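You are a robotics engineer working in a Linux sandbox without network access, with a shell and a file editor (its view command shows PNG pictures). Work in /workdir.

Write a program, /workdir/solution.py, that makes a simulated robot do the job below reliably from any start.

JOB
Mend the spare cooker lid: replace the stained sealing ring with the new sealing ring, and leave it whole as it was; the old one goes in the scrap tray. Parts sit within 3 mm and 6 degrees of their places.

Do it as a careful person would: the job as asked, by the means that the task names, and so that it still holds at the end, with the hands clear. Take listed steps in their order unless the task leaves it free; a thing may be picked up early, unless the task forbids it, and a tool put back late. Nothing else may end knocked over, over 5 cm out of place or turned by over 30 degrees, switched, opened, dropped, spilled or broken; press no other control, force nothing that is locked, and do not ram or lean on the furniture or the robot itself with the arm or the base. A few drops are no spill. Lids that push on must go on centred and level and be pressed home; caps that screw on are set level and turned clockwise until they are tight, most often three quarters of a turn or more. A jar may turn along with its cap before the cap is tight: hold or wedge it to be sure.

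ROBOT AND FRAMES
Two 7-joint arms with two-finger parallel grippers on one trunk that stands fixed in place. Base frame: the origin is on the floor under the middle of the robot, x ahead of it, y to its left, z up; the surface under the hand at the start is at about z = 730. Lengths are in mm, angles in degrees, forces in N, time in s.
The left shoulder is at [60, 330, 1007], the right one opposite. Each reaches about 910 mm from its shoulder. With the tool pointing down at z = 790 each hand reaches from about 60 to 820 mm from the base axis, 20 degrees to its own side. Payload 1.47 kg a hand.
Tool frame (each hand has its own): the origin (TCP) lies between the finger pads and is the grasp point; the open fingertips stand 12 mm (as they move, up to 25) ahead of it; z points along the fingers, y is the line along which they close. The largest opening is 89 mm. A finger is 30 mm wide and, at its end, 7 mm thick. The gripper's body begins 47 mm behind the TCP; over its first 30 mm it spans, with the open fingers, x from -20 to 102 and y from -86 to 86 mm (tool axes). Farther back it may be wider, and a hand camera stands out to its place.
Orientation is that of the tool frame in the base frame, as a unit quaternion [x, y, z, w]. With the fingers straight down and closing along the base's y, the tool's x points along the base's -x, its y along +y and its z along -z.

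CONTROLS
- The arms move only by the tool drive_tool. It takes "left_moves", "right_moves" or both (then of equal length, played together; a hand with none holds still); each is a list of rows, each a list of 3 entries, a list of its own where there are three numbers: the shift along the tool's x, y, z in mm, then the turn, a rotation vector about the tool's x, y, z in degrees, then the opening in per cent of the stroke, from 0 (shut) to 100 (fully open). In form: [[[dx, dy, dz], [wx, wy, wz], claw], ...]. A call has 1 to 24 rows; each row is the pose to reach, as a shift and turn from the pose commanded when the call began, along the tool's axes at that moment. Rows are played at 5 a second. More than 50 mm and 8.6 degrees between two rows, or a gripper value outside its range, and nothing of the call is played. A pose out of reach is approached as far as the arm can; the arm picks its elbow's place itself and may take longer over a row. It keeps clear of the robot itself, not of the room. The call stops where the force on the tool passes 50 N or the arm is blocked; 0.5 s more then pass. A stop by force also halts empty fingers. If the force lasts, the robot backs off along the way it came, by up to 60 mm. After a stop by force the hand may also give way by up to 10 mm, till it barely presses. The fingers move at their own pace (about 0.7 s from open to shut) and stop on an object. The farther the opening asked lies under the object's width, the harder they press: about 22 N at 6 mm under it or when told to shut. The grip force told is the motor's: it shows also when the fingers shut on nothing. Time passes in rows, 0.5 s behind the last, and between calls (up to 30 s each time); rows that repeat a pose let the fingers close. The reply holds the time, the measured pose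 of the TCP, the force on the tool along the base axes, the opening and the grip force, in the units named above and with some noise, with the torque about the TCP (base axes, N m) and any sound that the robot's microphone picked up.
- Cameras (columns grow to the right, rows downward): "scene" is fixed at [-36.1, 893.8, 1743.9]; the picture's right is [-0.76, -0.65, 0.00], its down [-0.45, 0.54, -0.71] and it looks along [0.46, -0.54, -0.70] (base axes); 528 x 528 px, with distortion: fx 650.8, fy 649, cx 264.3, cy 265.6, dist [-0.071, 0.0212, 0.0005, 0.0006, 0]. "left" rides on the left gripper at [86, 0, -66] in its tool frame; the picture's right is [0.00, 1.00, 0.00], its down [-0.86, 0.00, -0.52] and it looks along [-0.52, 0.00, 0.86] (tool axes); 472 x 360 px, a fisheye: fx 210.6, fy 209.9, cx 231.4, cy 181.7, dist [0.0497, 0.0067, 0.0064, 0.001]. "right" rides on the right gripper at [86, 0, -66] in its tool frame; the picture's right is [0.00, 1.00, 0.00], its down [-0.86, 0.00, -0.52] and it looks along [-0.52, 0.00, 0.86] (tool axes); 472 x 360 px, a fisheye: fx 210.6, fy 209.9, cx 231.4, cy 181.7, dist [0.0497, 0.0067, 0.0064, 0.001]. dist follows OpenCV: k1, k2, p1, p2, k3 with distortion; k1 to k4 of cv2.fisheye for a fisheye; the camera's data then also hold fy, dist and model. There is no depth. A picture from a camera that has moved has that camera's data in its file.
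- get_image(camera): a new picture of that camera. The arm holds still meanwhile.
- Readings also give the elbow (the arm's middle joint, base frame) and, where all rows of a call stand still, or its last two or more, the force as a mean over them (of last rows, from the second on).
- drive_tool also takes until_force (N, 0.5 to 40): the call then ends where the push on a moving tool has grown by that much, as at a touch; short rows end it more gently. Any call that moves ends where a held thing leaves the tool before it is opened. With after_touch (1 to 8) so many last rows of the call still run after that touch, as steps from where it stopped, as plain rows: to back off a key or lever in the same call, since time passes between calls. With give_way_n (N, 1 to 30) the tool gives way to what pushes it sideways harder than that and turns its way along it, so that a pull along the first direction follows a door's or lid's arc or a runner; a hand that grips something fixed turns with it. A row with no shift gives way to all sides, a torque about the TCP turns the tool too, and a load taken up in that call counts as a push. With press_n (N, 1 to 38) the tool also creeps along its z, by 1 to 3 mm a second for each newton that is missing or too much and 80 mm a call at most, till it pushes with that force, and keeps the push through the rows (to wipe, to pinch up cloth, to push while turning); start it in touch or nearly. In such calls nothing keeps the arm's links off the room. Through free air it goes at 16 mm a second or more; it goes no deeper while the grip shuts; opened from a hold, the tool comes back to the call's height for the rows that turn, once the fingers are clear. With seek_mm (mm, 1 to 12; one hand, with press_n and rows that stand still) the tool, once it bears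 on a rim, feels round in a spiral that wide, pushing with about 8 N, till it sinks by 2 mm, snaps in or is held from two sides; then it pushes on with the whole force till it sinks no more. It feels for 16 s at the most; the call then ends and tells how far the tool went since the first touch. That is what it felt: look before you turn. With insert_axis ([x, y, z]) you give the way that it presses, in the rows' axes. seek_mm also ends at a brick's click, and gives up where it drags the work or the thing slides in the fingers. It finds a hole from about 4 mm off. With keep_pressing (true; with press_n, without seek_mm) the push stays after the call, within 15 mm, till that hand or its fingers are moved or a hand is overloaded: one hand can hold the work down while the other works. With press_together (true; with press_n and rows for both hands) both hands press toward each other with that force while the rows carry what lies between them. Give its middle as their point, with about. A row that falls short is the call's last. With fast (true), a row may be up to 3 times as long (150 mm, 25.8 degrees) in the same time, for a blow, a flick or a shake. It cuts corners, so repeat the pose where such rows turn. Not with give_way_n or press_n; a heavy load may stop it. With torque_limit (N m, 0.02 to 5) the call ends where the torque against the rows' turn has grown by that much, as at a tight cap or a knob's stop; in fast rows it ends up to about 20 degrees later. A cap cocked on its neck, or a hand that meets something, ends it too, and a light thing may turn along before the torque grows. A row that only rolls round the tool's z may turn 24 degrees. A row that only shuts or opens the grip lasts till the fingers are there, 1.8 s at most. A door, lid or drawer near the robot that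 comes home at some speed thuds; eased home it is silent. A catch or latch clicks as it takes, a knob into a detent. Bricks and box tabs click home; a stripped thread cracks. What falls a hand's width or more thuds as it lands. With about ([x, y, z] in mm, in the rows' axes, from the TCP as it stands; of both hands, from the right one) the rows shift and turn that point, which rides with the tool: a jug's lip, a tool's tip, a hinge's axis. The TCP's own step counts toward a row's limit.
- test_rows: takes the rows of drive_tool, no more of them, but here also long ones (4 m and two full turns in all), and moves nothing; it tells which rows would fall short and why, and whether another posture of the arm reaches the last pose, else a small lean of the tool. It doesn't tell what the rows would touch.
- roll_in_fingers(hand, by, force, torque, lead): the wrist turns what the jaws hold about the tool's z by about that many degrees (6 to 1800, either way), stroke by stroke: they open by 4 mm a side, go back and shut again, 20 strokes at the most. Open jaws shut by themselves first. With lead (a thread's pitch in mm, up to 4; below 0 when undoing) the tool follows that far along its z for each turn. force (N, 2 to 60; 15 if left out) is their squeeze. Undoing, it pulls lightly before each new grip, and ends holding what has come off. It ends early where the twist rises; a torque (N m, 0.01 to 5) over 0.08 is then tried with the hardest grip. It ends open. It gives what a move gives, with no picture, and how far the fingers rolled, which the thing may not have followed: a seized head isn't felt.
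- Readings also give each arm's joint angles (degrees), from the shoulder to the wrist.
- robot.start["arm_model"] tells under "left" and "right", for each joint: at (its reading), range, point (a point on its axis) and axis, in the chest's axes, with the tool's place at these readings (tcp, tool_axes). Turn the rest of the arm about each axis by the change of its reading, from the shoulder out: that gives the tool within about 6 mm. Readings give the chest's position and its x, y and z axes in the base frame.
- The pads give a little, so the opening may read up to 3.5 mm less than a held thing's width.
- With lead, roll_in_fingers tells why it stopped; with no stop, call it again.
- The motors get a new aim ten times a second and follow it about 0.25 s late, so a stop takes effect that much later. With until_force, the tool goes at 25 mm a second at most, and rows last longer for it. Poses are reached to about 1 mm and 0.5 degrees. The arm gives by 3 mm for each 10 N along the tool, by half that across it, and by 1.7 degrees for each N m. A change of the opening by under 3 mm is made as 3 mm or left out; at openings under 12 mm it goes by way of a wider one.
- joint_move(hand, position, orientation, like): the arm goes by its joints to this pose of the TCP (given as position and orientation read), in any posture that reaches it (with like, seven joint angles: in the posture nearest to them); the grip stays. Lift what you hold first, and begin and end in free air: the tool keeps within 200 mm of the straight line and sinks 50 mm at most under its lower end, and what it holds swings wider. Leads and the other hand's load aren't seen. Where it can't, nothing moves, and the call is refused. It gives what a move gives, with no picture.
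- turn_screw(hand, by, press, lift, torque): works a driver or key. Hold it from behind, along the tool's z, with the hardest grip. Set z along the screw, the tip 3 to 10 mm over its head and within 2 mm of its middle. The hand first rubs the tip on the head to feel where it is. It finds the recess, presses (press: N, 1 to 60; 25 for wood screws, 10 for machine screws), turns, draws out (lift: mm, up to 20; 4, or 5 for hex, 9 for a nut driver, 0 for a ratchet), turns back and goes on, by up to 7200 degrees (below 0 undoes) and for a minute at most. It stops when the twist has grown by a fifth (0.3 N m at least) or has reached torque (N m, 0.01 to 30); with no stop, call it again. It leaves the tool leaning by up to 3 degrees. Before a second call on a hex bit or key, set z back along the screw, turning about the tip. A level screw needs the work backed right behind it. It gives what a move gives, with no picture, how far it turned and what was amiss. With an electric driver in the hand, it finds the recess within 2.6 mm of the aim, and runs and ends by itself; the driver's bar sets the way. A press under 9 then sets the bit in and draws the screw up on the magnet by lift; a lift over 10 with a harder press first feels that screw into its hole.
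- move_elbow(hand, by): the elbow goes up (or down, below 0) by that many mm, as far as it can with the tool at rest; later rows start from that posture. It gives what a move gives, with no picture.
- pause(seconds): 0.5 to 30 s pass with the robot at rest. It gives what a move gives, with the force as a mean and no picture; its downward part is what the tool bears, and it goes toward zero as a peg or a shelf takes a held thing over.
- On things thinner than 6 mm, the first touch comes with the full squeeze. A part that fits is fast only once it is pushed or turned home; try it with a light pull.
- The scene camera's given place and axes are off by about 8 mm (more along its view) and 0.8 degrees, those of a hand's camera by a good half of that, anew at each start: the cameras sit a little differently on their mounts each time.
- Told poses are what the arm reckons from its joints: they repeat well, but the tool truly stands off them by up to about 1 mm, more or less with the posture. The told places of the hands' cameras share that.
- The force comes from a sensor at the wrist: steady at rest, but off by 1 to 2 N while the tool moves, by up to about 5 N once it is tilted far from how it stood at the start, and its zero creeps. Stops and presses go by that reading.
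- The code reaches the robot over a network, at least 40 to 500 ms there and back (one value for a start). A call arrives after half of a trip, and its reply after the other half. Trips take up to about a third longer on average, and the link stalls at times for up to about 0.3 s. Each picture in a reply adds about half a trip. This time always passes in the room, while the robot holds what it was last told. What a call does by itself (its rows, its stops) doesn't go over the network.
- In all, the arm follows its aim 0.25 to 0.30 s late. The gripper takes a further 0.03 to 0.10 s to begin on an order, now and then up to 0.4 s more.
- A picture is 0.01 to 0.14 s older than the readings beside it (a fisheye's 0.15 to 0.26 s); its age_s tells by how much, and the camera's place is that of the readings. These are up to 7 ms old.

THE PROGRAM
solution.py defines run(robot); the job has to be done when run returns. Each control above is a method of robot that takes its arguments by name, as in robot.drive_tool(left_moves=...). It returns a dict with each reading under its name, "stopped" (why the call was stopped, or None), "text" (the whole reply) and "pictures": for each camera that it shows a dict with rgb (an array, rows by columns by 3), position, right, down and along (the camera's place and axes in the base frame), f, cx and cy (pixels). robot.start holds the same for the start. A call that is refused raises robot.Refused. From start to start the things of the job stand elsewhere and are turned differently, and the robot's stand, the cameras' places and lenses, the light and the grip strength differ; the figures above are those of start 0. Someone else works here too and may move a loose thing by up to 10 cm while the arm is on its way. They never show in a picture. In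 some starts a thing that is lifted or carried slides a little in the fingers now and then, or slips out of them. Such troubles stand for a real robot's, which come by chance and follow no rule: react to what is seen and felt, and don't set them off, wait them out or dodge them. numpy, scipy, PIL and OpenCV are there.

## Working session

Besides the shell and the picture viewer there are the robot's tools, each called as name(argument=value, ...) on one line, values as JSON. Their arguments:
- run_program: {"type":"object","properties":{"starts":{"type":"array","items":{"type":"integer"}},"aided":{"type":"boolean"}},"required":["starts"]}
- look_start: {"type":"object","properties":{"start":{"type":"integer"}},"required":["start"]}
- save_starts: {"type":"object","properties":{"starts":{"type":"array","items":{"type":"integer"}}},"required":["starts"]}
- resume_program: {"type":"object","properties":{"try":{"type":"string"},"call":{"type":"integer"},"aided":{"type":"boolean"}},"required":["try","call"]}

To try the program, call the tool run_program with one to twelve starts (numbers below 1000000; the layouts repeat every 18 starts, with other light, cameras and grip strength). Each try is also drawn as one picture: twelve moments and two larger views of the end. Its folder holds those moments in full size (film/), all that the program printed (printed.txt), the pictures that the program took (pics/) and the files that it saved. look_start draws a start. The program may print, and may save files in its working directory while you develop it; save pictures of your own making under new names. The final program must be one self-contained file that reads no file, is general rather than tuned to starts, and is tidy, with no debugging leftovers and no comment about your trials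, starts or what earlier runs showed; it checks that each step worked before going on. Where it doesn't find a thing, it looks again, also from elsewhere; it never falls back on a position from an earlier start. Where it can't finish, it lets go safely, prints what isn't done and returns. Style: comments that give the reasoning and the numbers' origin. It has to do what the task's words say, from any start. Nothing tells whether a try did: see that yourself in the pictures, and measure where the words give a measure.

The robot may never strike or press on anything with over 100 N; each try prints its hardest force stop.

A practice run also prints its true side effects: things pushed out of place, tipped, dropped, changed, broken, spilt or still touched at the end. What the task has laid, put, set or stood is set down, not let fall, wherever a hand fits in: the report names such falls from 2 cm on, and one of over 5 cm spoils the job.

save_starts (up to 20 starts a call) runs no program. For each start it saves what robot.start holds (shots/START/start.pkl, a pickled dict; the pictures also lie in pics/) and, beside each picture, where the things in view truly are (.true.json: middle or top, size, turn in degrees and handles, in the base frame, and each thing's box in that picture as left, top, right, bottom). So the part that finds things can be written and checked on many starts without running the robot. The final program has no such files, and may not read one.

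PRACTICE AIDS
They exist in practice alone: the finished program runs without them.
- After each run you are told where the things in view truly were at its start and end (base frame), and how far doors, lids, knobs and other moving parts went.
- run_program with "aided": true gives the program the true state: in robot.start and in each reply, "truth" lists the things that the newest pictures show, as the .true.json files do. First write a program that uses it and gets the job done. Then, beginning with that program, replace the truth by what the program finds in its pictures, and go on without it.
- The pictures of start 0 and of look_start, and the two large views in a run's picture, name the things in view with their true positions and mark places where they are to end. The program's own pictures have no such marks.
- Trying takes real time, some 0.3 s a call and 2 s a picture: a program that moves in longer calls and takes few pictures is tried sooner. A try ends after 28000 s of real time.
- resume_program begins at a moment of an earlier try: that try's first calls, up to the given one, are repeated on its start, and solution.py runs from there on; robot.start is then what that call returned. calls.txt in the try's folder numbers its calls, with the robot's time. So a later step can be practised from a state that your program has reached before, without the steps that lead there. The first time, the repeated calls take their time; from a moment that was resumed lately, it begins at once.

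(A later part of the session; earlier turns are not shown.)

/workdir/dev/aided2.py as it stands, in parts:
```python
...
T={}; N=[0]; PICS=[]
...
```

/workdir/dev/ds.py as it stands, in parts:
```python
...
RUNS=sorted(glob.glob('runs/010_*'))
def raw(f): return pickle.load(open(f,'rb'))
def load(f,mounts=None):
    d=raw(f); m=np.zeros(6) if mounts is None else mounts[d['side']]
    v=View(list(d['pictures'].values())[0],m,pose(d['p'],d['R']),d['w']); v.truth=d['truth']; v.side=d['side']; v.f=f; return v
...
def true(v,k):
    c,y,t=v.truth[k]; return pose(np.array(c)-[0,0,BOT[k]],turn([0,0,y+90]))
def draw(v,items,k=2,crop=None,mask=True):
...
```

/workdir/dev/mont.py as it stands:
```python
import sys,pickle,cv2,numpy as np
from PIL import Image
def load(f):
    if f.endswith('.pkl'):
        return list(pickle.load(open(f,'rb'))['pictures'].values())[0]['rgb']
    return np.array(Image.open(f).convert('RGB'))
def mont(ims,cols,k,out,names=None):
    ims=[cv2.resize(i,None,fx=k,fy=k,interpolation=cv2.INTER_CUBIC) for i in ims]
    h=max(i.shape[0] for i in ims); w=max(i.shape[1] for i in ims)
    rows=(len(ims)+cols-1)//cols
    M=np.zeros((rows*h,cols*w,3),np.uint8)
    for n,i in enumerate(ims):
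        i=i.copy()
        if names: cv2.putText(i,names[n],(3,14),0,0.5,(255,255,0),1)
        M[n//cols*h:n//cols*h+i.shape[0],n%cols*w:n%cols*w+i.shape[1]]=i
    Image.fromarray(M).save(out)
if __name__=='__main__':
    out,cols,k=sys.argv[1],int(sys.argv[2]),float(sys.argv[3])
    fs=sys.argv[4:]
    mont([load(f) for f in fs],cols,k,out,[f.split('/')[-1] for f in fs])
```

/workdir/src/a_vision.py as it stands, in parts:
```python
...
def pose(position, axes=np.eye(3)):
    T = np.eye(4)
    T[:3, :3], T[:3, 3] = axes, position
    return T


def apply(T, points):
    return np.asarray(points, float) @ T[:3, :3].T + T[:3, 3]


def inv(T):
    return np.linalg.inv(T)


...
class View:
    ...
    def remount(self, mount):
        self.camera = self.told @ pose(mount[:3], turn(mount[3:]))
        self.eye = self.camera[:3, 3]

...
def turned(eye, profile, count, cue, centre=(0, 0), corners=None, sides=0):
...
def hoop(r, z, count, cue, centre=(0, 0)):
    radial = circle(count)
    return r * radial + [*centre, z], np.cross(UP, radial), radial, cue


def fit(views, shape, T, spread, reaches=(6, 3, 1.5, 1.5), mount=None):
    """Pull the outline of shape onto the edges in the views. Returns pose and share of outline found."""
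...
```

View /workdir/v/a.png

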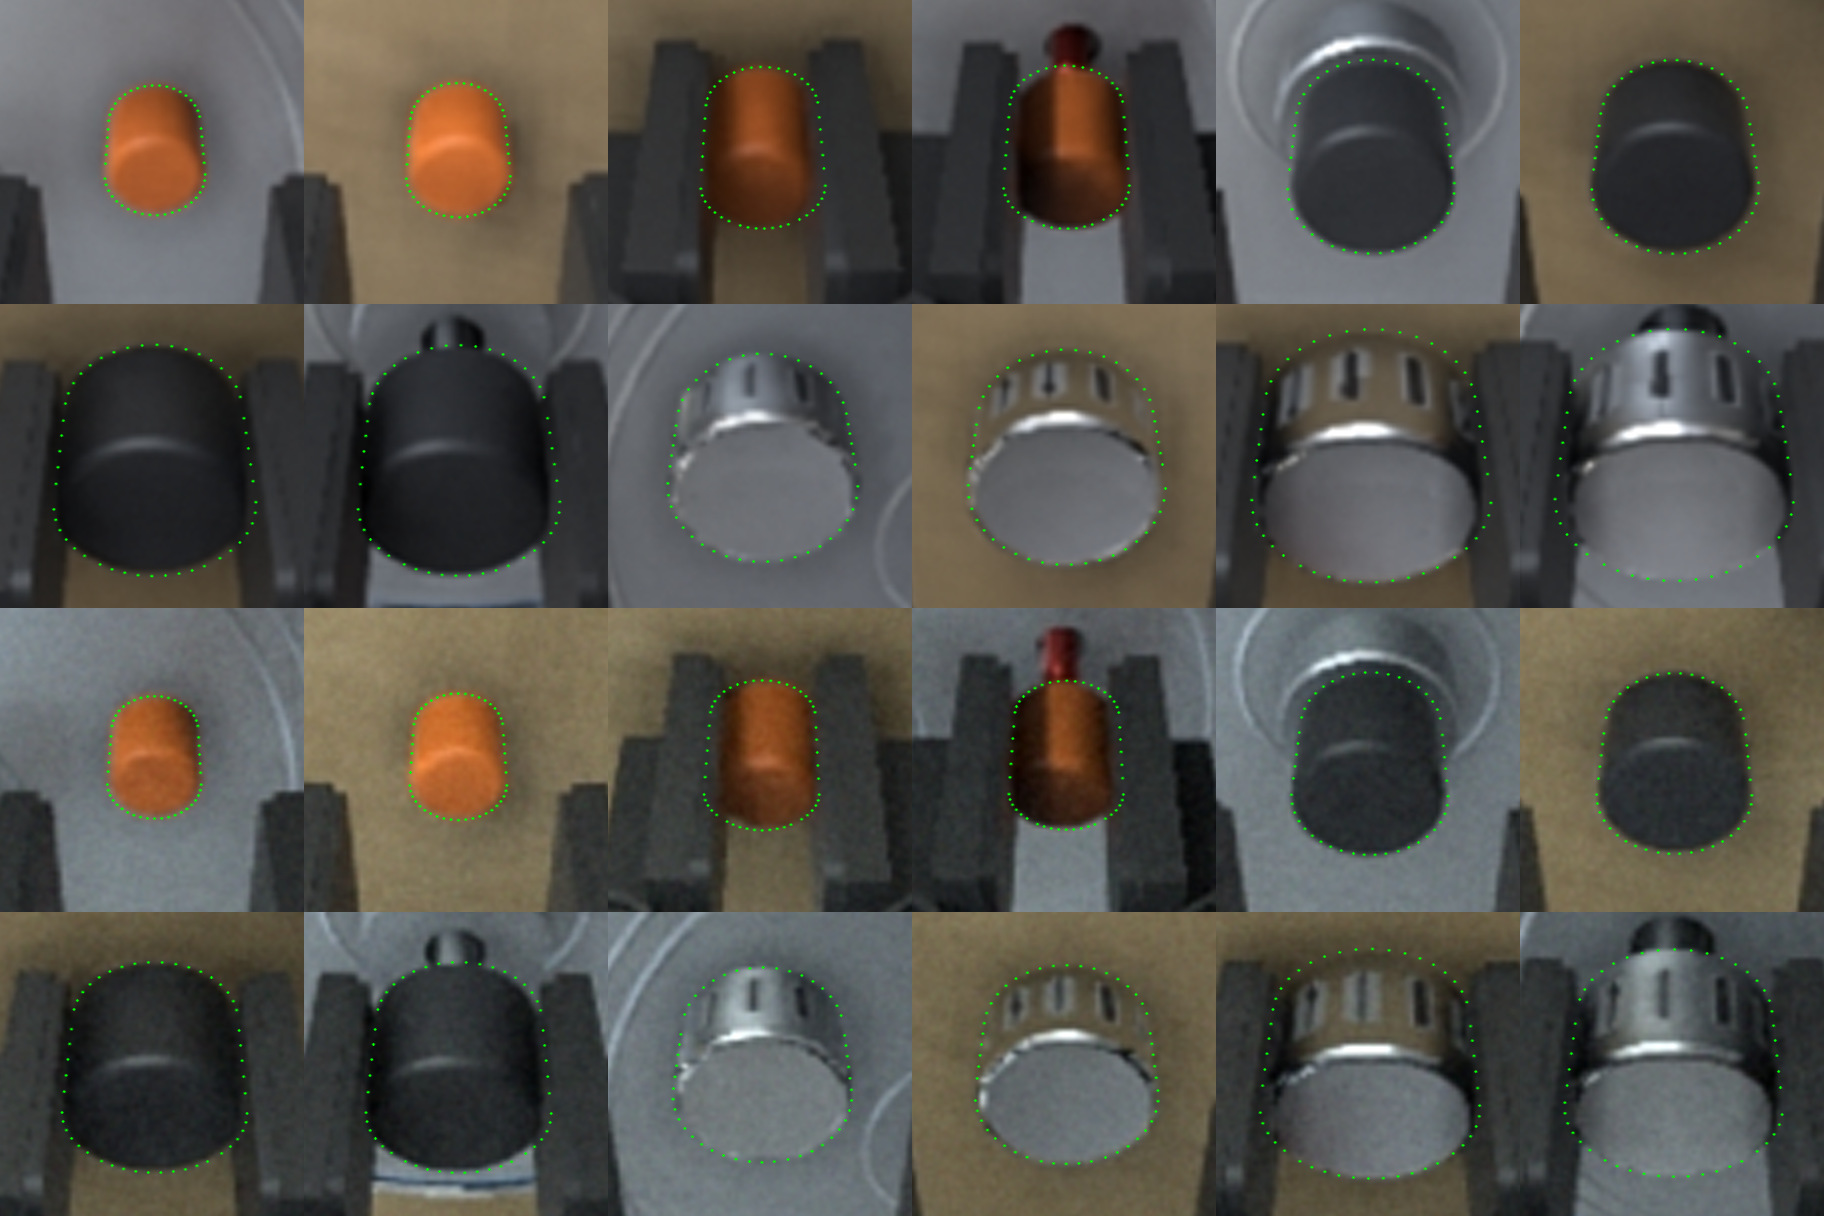

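```bash
cd /workdir; cat > dev/t5.py <<'E'
exec(open('dev/ds.py').read())
M=pickle.load(open('dev/mounts.pkl','rb'))
VENT,FLOAT=(0,56),(40,-40)
def plate(eye): return [turned(eye,[(0,0),(94,0),(94,3),(0,3)],120,'metal'),
   turned(eye,[(7,0),(20,0),(20,3),(7,3)],24,'any',VENT,(0,3)),turned(eye,[(4.5,0),(20,0),(20,3),(4.5,3)],16,'any',FLOAT,(0,3)),hoop(5,19,16,'any')]
def ring(c): return lambda eye:[turned(eye,[(88,0),(100,0),(100,16),(88,16)],120,c),hoop(94,16,120,'groove')]
def lid(eye): return [hoop(120,-12,120,'metal')]
def pin(eye): return [turned(eye,[(0,0),(3,0),(3,8),(2,10),(0,10)],16,'red',FLOAT,sides=3)]
out=[]
for r in (RUNS[6],RUNS[8]):
  for n,i,S,k in (('plate_pre',1,plate,'plate'),('plate_hover',0,plate,'plate'),('new_grip',0,ring('blue'),'new'),('old_over',0,ring('any'),'old')):
        f=sorted(glob.glob(f'{r}/*{n}.pkl'))[-1 if i else 0]; v=load(f,M[r]); T=true(v,k)
        Tf,q=fit([v],S,T,[5,5,5,3,3,5*(k=='plate')],(6,4,3,1.5,1.5)); print(f[5:],Tf[:3,3]-T[:3,3],Rotation.from_matrix(Tf[:3,:3]@T[:3,:3].T).as_rotvec(degrees=True),round(q,2))
        if r==RUNS[6]: out.append(draw(v,[(S,Tf)],2,None,False))
mont(out,2,1,'v/a.png')
E
time python3 dev/t5.py
```

```text
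010_start2/133_plate_pre.pkl [ 0.37 -1.23 -0.45] [ 0.31 -0.34 -0.21] 0.92
010_start2/143_plate_hover.pkl [-0.31 -1.86  0.18] [ 0.3  -0.27  0.03] 0.88
010_start2/117_new_grip.pkl [ 1.52  0.34 -0.46] [-0.39 -0.73 -0.  ] 0.74
010_start2/102_old_over.pkl [-0.42 -1.87 -0.12] [ 0.45 -0.79 -0.  ] 0.84
010_start6/133_plate_pre.pkl [ 0.58 -0.72 -0.29] [ 0.17 -0.2   0.47] 0.95
010_start6/143_plate_hover.pkl [ 1.43 -0.67 -0.39] [-0.13 -0.19  0.46] 0.89
010_start6/117_new_grip.pkl [ 0.59 -1.05 -0.55] [-0.42 -0.64 -0.  ] 0.81
010_start6/102_old_over.pkl [ 1.51  0.41 -0.54] [ 1.34  1.49 -0.  ] 0.82
real	0m1.950s
user	0m2.034s
sys	0m0.104s
```

View /workdir/v/a.png

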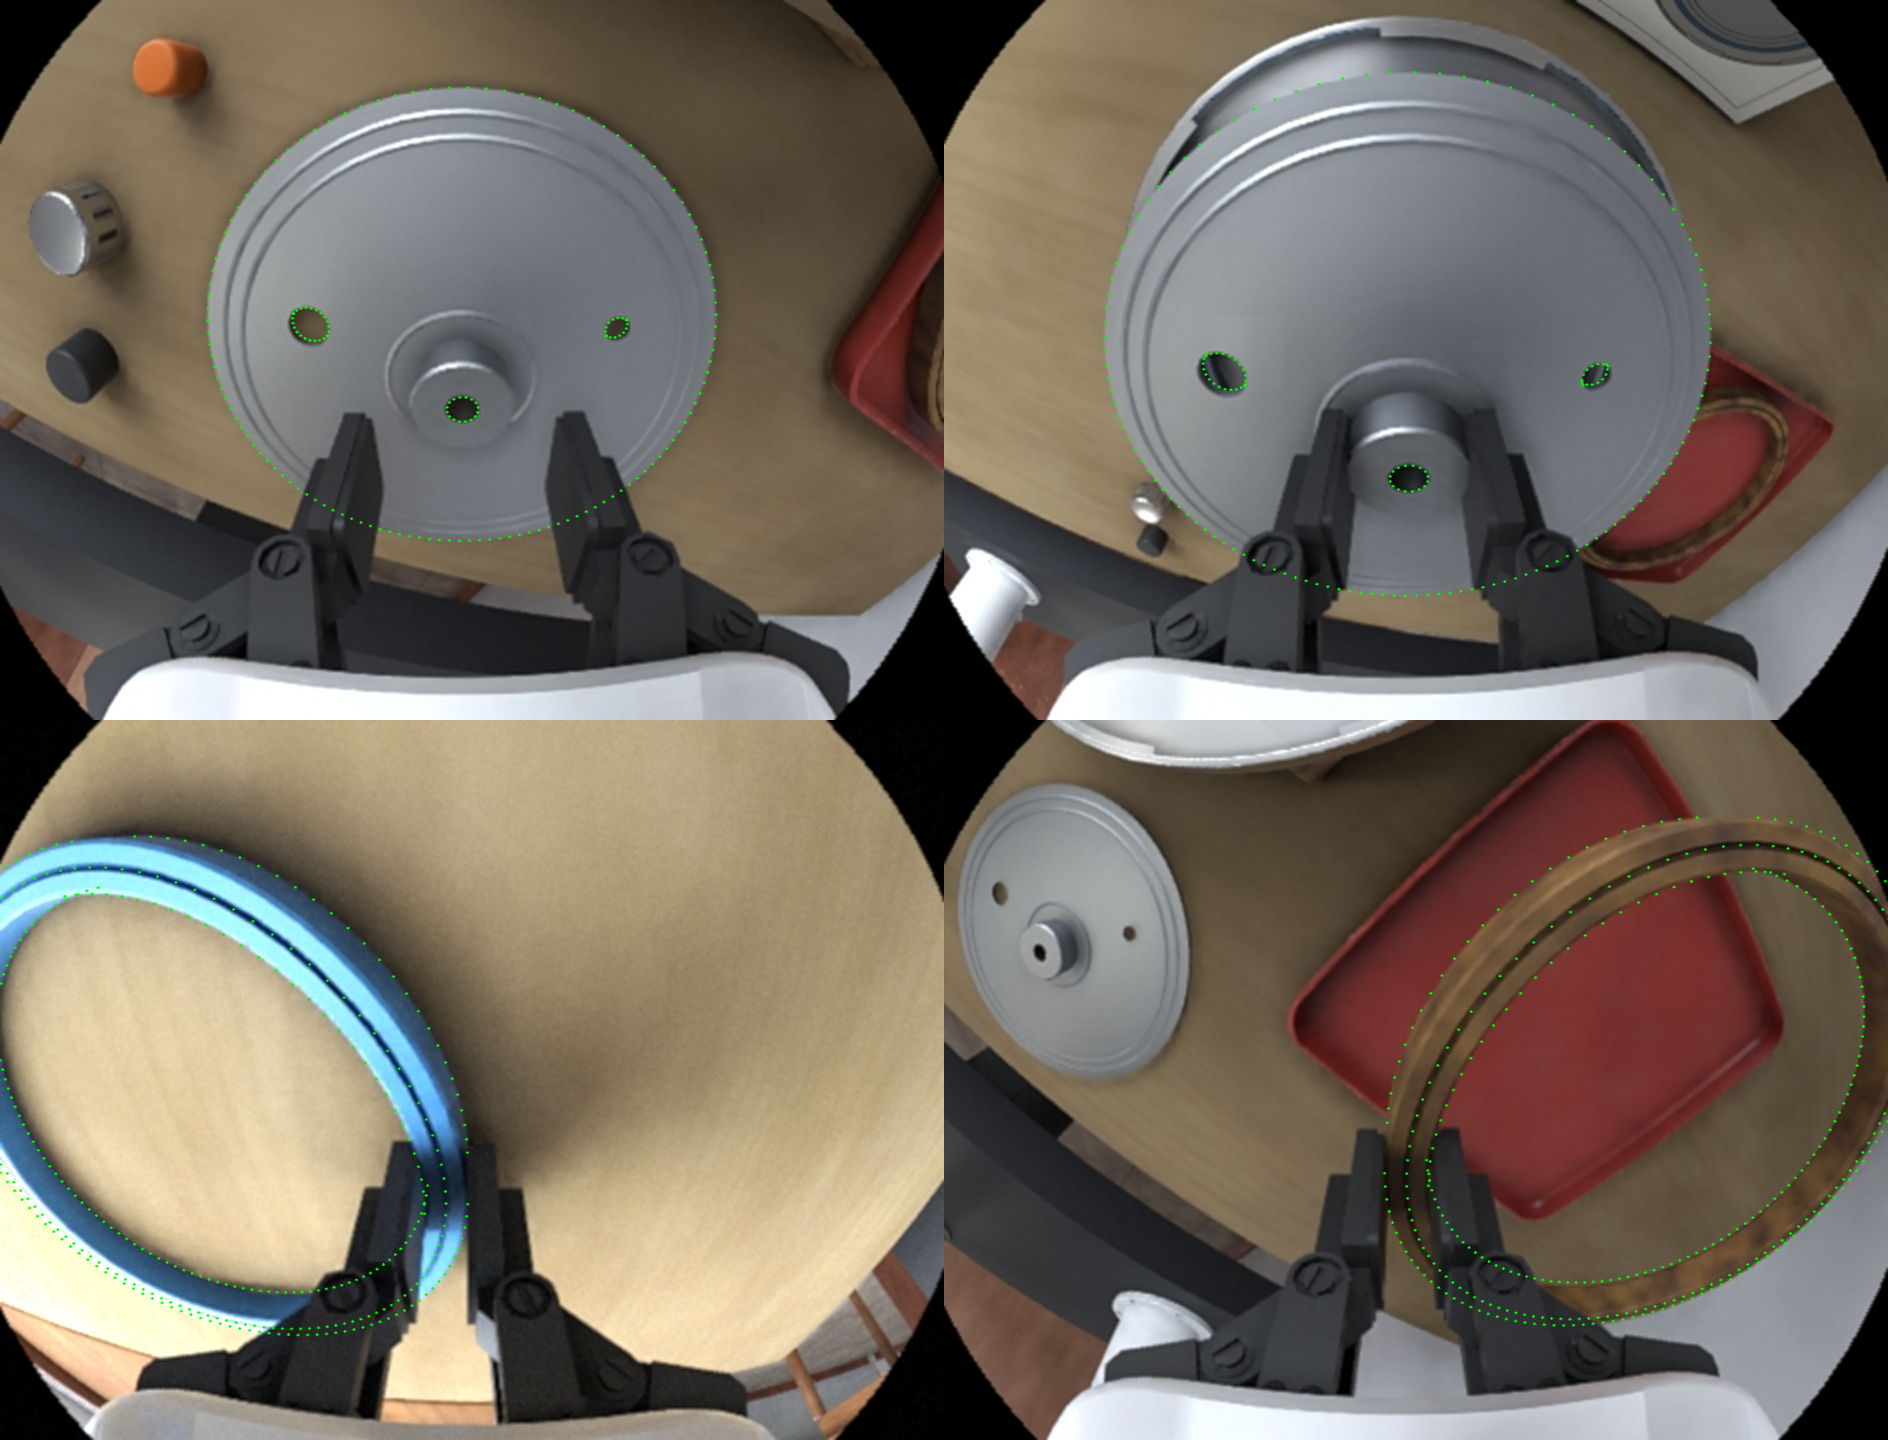

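```bash
cd /workdir; cat > dev/t6.py <<'E'
exec(open('dev/ds.py').read())
M=pickle.load(open('dev/mounts.pkl','rb'))
VENT,FLOAT=(0,56),(40,-40)
def lid(eye): return [hoop(120,-12,120,'metal')]
def pin(eye): return [turned(eye,[(0,0),(2.7,0),(2.7,8.5),(1.5,10),(0,10)],16,'red',FLOAT,sides=3)]
def pipe(eye): return [turned(eye,[(0,0),(5.5,0),(5.5,11),(3.5,13),(0,13)],16,'red',VENT,sides=3),turned(eye,[(0,16),(4,16),(4,27),(2.5,29),(0,29)],16,'red',(0,0),sides=3)]
def holes(eye): return [hoop(6.7,3,24,'any',VENT),hoop(4.3,3,16,'any',FLOAT),hoop(5,19,16,'any'),hoop(94,3,120,'metal')]
out=[]
for r in (RUNS[6],RUNS[7],RUNS[10]):
  for n,i,c in (('plate_grip',0,(40,-40,5)),('black_hover',0,(40,-40,5)),('old_grip',0,(40,-40,5)),('plate_grip',0,(0,56,5)),('old_grip',0,(0,56,5))):
        f=sorted(glob.glob(f'{r}/*{n}.pkl'))[-1 if i else 0]; v=load(f,M[r]); T=true(v,'lid')
        Tf,q=fit([v],lid,T,[5,5,0,0,0,0],(6,4,3,1.5,1.5))
        out.append(draw(v,[(pin,Tf),(pipe,Tf)],6,(apply(Tf,c),22),False))
  for c in ((40,-40,3),(0,56,3)):
        f=sorted(glob.glob(f'{r}/*plate_grip.pkl'))[-1]; v=load(f,M[r]); T=true(v,'plate')
        Tf,q=fit([v],holes,T,[5,5,3,2,2,5],(6,4,3,1.5,1.5)); print(q,Tf[:3,3]-T[:3,3],Rotation.from_matrix(Tf[:3,:3]@T[:3,:3].T).as_rotvec(degrees=True))
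        out.append(draw(v,[(holes,Tf)],6,(apply(Tf,c),22),False))
mont(out,7,1,'v/a.png')
E
time python3 dev/t6.py
```

```text
0.9225352112676056 [-0.   -1.18 -0.02] [ 0.26 -0.34  0.34]
0.9225352112676056 [-0.   -1.18 -0.02] [ 0.26 -0.34  0.34]
0.9014084507042254 [-1.68  0.34 -0.07] [ 0.1  -0.17 -0.31]
0.9014084507042254 [-1.68  0.34 -0.07] [ 0.1  -0.17 -0.31]
0.971830985915493 [ 0.2   1.19 -0.82] [-0.06 -0.03  0.17]
0.971830985915493 [ 0.2   1.19 -0.82] [-0.06 -0.03  0.17]
real	0m2.692s
user	0m2.398s
sys	0m0.581s
```

View /workdir/v/a.png

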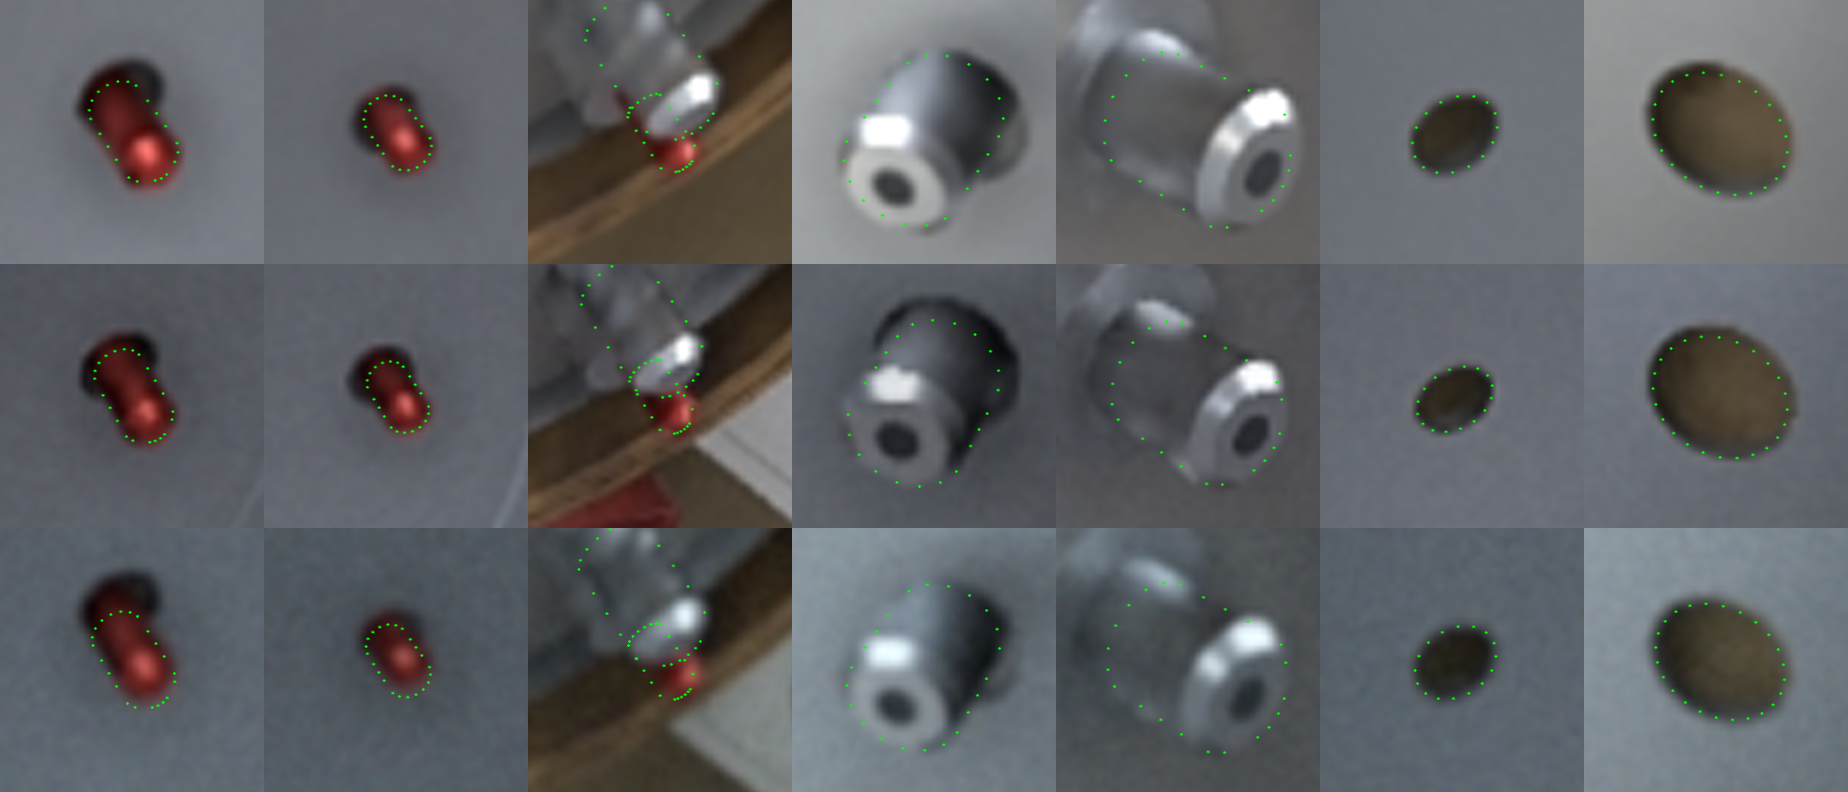

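```bash
cd /workdir; cat > dev/t7.py <<'E'
exec(open('dev/ds.py').read())
import collections
D=collections.defaultdict(list)
for r in RUNS[:6]:
    for f in sorted(glob.glob(f'{r}/*.pkl')):
        if 'lost' in f: continue
        d=raw(f); p=list(d['pictures'].values())[0]
        C=inv(pose(d['p'],d['R']))@pose(p['position'],np.array([p['right'],p['down'],p['along']]).T)
        D[f.split('_')[-1][:3]].append(np.r_[C[:3,3],Rotation.from_matrix(C[:3,:3]@np.array([[0,1,0],[-.857,0,-.515],[-.515,0,.857]])).as_rotvec(degrees=True)])
for k,v in D.items(): v=np.array(v); print(k,len(v),v.mean(0),v.std(0))
for s in range(4):
    d=raw(f'shots/{s}/start.pkl')
    for c in ('left','right'):
        p=d['pictures'][c]; C=inv(pose(d[c+'_position'],Rotation.from_quat(d[c+'_orientation']).as_matrix()))@pose(p['position'],np.array([p['right'],p['down'],p['along']]).T); print(C[:3,3],np.degrees(np.arctan2(-C[0,2],C[2,2])).round(2),end='; ')
print(list(d.keys()))
E
time python3 dev/t7.py; cat runs/010_start5/calls.txt | sed -n '1,3p;198,201p' | cut -c1-300; ls runs/010_start5/pics | head -5
```

```text
hom 12 [ 86.45  -0.12 -65.76  -0.05  -0.16  -0.03] [0.52 0.91 0.44 0.05 0.07 0.08]
cal 48 [ 86.41   0.04 -65.75  -0.01  -0.13  -0.01] [0.77 0.7  0.45 0.06 0.06 0.09]
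pre 54 [ 86.54  -0.01 -65.82  -0.01  -0.14  -0.02] [0.61 0.81 0.37 0.06 0.06 0.08]
gri 52 [ 86.44  -0.09 -65.67  -0.02  -0.16  -0.03] [0.63 0.82 0.35 0.06 0.06 0.07]
up. 52 [ 86.55  -0.14 -65.79  -0.01  -0.15  -0.02] [0.64 0.8  0.53 0.06 0.06 0.07]
ove 52 [ 86.41  -0.18 -65.6    0.    -0.17  -0.02] [0.69 1.11 0.44 0.12 0.09 0.07]
dow 50 [ 86.49  -0.04 -65.65  -0.01  -0.17  -0.02] [0.62 0.82 0.38 0.06 0.06 0.07]
don 50 [ 86.69   0.04 -66.01   0.    -0.16  -0.02] [0.74 0.83 0.76 0.06 0.08 0.08]
hov 27 [ 86.53  -0.04 -65.67  -0.01  -0.19  -0.02] [0.64 0.86 0.41 0.08 0.07 0.07]
end 4 [ 86.45  -0.28 -65.76   0.    -0.21  -0.02] [0.3  0.44 0.62 0.06 0.06 0.04]
[ 86.17   0.3  -65.87] 31.04; [ 85.97  -0.6  -66.17] 31.05; [ 87.47  -0.23 -65.37] 31.0; [ 85.7   0.9 -66. ] 31.1; [ 85.6    0.27 -65.2 ] 31.19; [ 86.87  -1.3  -65.97] 31.24; [ 86.9   -0.63 -65.3 ] 31.18; [ 87.     0.64 -66.3 ] 31.08; ['stopped', 'text', 'clock', 'left_position', 'left_orientation', 'left_wrist_force', 'left_moment', 'left_gripper_width', 'left_grasp_force', 'left_joint angles', 'left_elbow', 'right_position', 'right_orientation', 'right_wrist_force', 'right_moment', 'right_gripper_width', 'right_grasp_force', 'right_joint angles', 'right_elbow', 'chest position', 'chest axes', 'pictures', 'arm_model']
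1 3.2 s joint_move
2 3.5 s get_image
3 7.3 s joint_move
198 279.4 s get_image
199 282.4 s drive_tool
200 284.4 s drive_tool
201 284.6 s get_image
000_left.json
000_left.png
000_right.json
000_right.png
000_scene.json
real	0m0.887s
user	0m0.733s
sys	0m0.141s
```

```bash
cd /workdir; cat > dev/t7.py <<'E'
exec(open('dev/ds.py').read())
for r in RUNS[6:8]:
    for f in sorted(glob.glob(f'{r}/*.pkl'))[2:32]:
        d=raw(f); p=list(d['pictures'].values())[0]
        C=inv(pose(d['p'],d['R']))@pose(p['position'],np.array([p['right'],p['down'],p['along']]).T)
        print(f[15:-4],d['side'][0],C[:3,3],end=' | ')
    print()
E
time python3 dev/t7.py
```

```text
/006_call0 l [ 87.14  -0.79 -66.3 ] | /008_call1 l [ 87.25   0.5  -65.3 ] | /011_call2 l [ 85.64  -0.32 -65.21] | /013_call3 l [ 86.66  -0.54 -64.9 ] | /017_calr0 r [ 85.45   1.16 -65.43] | /019_calr1 r [ 85.86  -0.54 -66.36] | /022_calr2 r [ 87.22   0.41 -66.18] | /024_calr3 r [ 85.58   0.96 -65.74] | /027_orange_pre r [ 85.75   0.84 -66.41] | /030_orange_grip r [ 85.68   0.61 -66.17] | /033_orange_up r [ 85.8    0.43 -66.11] | /035_orange_over r [ 85.49   0.69 -66.07] | /038_orange_down r [ 85.44   0.83 -66.11] | /041_orange_done r [ 85.92   0.77 -66.84] | /044_vent_pre r [ 85.48   1.01 -66.33] | /047_vent_grip r [ 85.4    0.74 -66.33] | /050_vent_up r [ 85.58   0.61 -65.73] | /052_vent_over r [ 85.64   0.13 -66.03] | /055_vent_down r [ 85.75   0.93 -66.13] | /058_vent_done r [ 86.02   0.7  -66.47] | /061_black_pre r [ 85.65   0.82 -66.  ] | /064_black_grip r [ 85.45   1.09 -66.13] | /067_black_up r [ 85.7    0.73 -65.8 ] | /069_black_over r [ 85.56   0.78 -66.  ] | /072_black_down r [ 85.45   1.19 -66.07] | /075_black_done r [ 85.56   0.78 -66.  ] | /078_plate_pre r [ 85.83   0.84 -65.56] | /081_plate_grip r [ 85.62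   1.07 -65.96] | /084_plate_up r [ 85.61   0.84 -66.06] | /086_plate_over r [ 85.65   1.01 -65.63] | 
/006_call0 l [ 86.46   0.22 -65.4 ] | /008_call1 l [ 85.85   0.1  -65.48] | /011_call2 l [ 87.08  -0.74 -65.53] | /013_call3 l [ 86.67   0.52 -66.22] | /017_calr0 r [ 85.99  -1.   -66.33] | /019_calr1 r [ 87.16   0.01 -66.26] | /022_calr2 r [ 85.74   0.05 -65.98] | /024_calr3 r [ 86.18  -0.86 -66.3 ] | /027_orange_pre r [ 86.43  -1.01 -66.33] | /030_orange_grip r [ 86.2   -0.79 -65.93] | /033_orange_up r [ 86.42  -0.79 -66.04] | /035_orange_over r [ 86.53  -1.07 -66.21] | /038_orange_down r [ 86.33  -0.83 -66.13] | /041_orange_done r [ 86.52  -1.34 -66.37] | /044_vent_pre r [ 86.65  -0.86 -65.8 ] | /047_vent_grip r [ 86.55  -1.17 -66.01] | /050_vent_up r [ 86.85  -1.16 -66.16] | /052_vent_over r [ 86.49  -1.02 -66.56] | /055_vent_down r [ 86.64  -0.75 -66.34] | /058_vent_done r [ 86.54  -0.65 -65.72] | /061_black_pre r [ 86.47  -0.89 -66.21] | /064_black_grip r [ 86.45  -0.93 -65.66] | /067_black_up r [ 86.64  -0.78 -65.91] | /069_black_over r [ 86.39  -1.2  -66.4 ] | /072_black_down r [ 86.25  -0.81 -65.8 ] | /075_black_done r [ 86.37  -1.24 -65.85] | /078_plate_pre r [ 86.17  -0.6  -66.02] | /081_plate_grip r [ 86.54  -0.87 -66.06] | /084_plate_up r [ 86.9   -0.69 -66.67] | /086_plate_over r [ 86.68  -1.75 -66.11] | 
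real	0m0.469s
user	0m0.575s
sys	0m0.071s
```

```bash
cd /workdir; cat > dev/t8.py <<'E'
exec(open('dev/ds.py').read())
def lid(eye): return [hoop(94.3,0,120,'metal'),hoop(120.3,-12,120,'metal')]
def cap(r,h,c,cue): return lambda eye:[turned(eye,[(0,0),(r,0),(r,h-c),(r-c*.3,h-c*.3),(r-c,h),(0,h)],40,cue,sides=5)]
S={'orange':cap(8,16,1.5,'orange'),'black':cap(13,20,2,'black')}
for mode in (0,1):
  def ld(f,M=None):
    v=load(f,M)
    if mode: v.told[:3,3]=apply(v.tool,[86.45,0,-65.75]); v.remount(np.zeros(6) if M is None else M[v.side])
    return v
  E=[];Q=[];C=[]
  for r in RUNS:
    M={}
    for s in ('left','right'):
        vs=[ld(f) for f in sorted(glob.glob(f'{r}/*cal{s[0]}?.pkl'))]; T=true(vs[0],'lid'); m=np.zeros(6)
        Tf,q=fit(vs,lid,T,[5,5,.2,.3,.3,0],(12,12,8,8,4,3,1.5,1.5),m); M[s]=m; E.append(Tf[:2,3]-T[:2,3]); Q.append(np.median(np.abs(fit.last[1])))
    e=[]
    for k in S:
        for f in sorted(glob.glob(f'{r}/*{k}_pre.pkl')):
            v=ld(f,M); T=true(v,k); Tf,q=fit([v],S[k],T,[3,3,0,0,0,0],(4,3,1.5,1.5)); 
            if q>.5: e.append(Tf[:2,3]-T[:2,3])
    e=np.array(e); C.append(np.r_[e.mean(0),e.std(0)])
  print(mode,'lid rms',np.sqrt(np.mean(np.square(E),0)),'res',np.mean(Q).round(3),'caps mean/std rms',np.sqrt(np.mean(np.square(C),0)))
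E
time python3 dev/t8.py
```

```text
0 lid rms [0.79 0.79] res 0.238 caps mean/std rms [0.89 1.1  0.36 0.44]
1 lid rms [0.43 0.5 ] res 0.232 caps mean/std rms [0.57 0.47 0.39 0.46]
real	0m13.233s
user	0m13.184s
sys	0m0.176s
```

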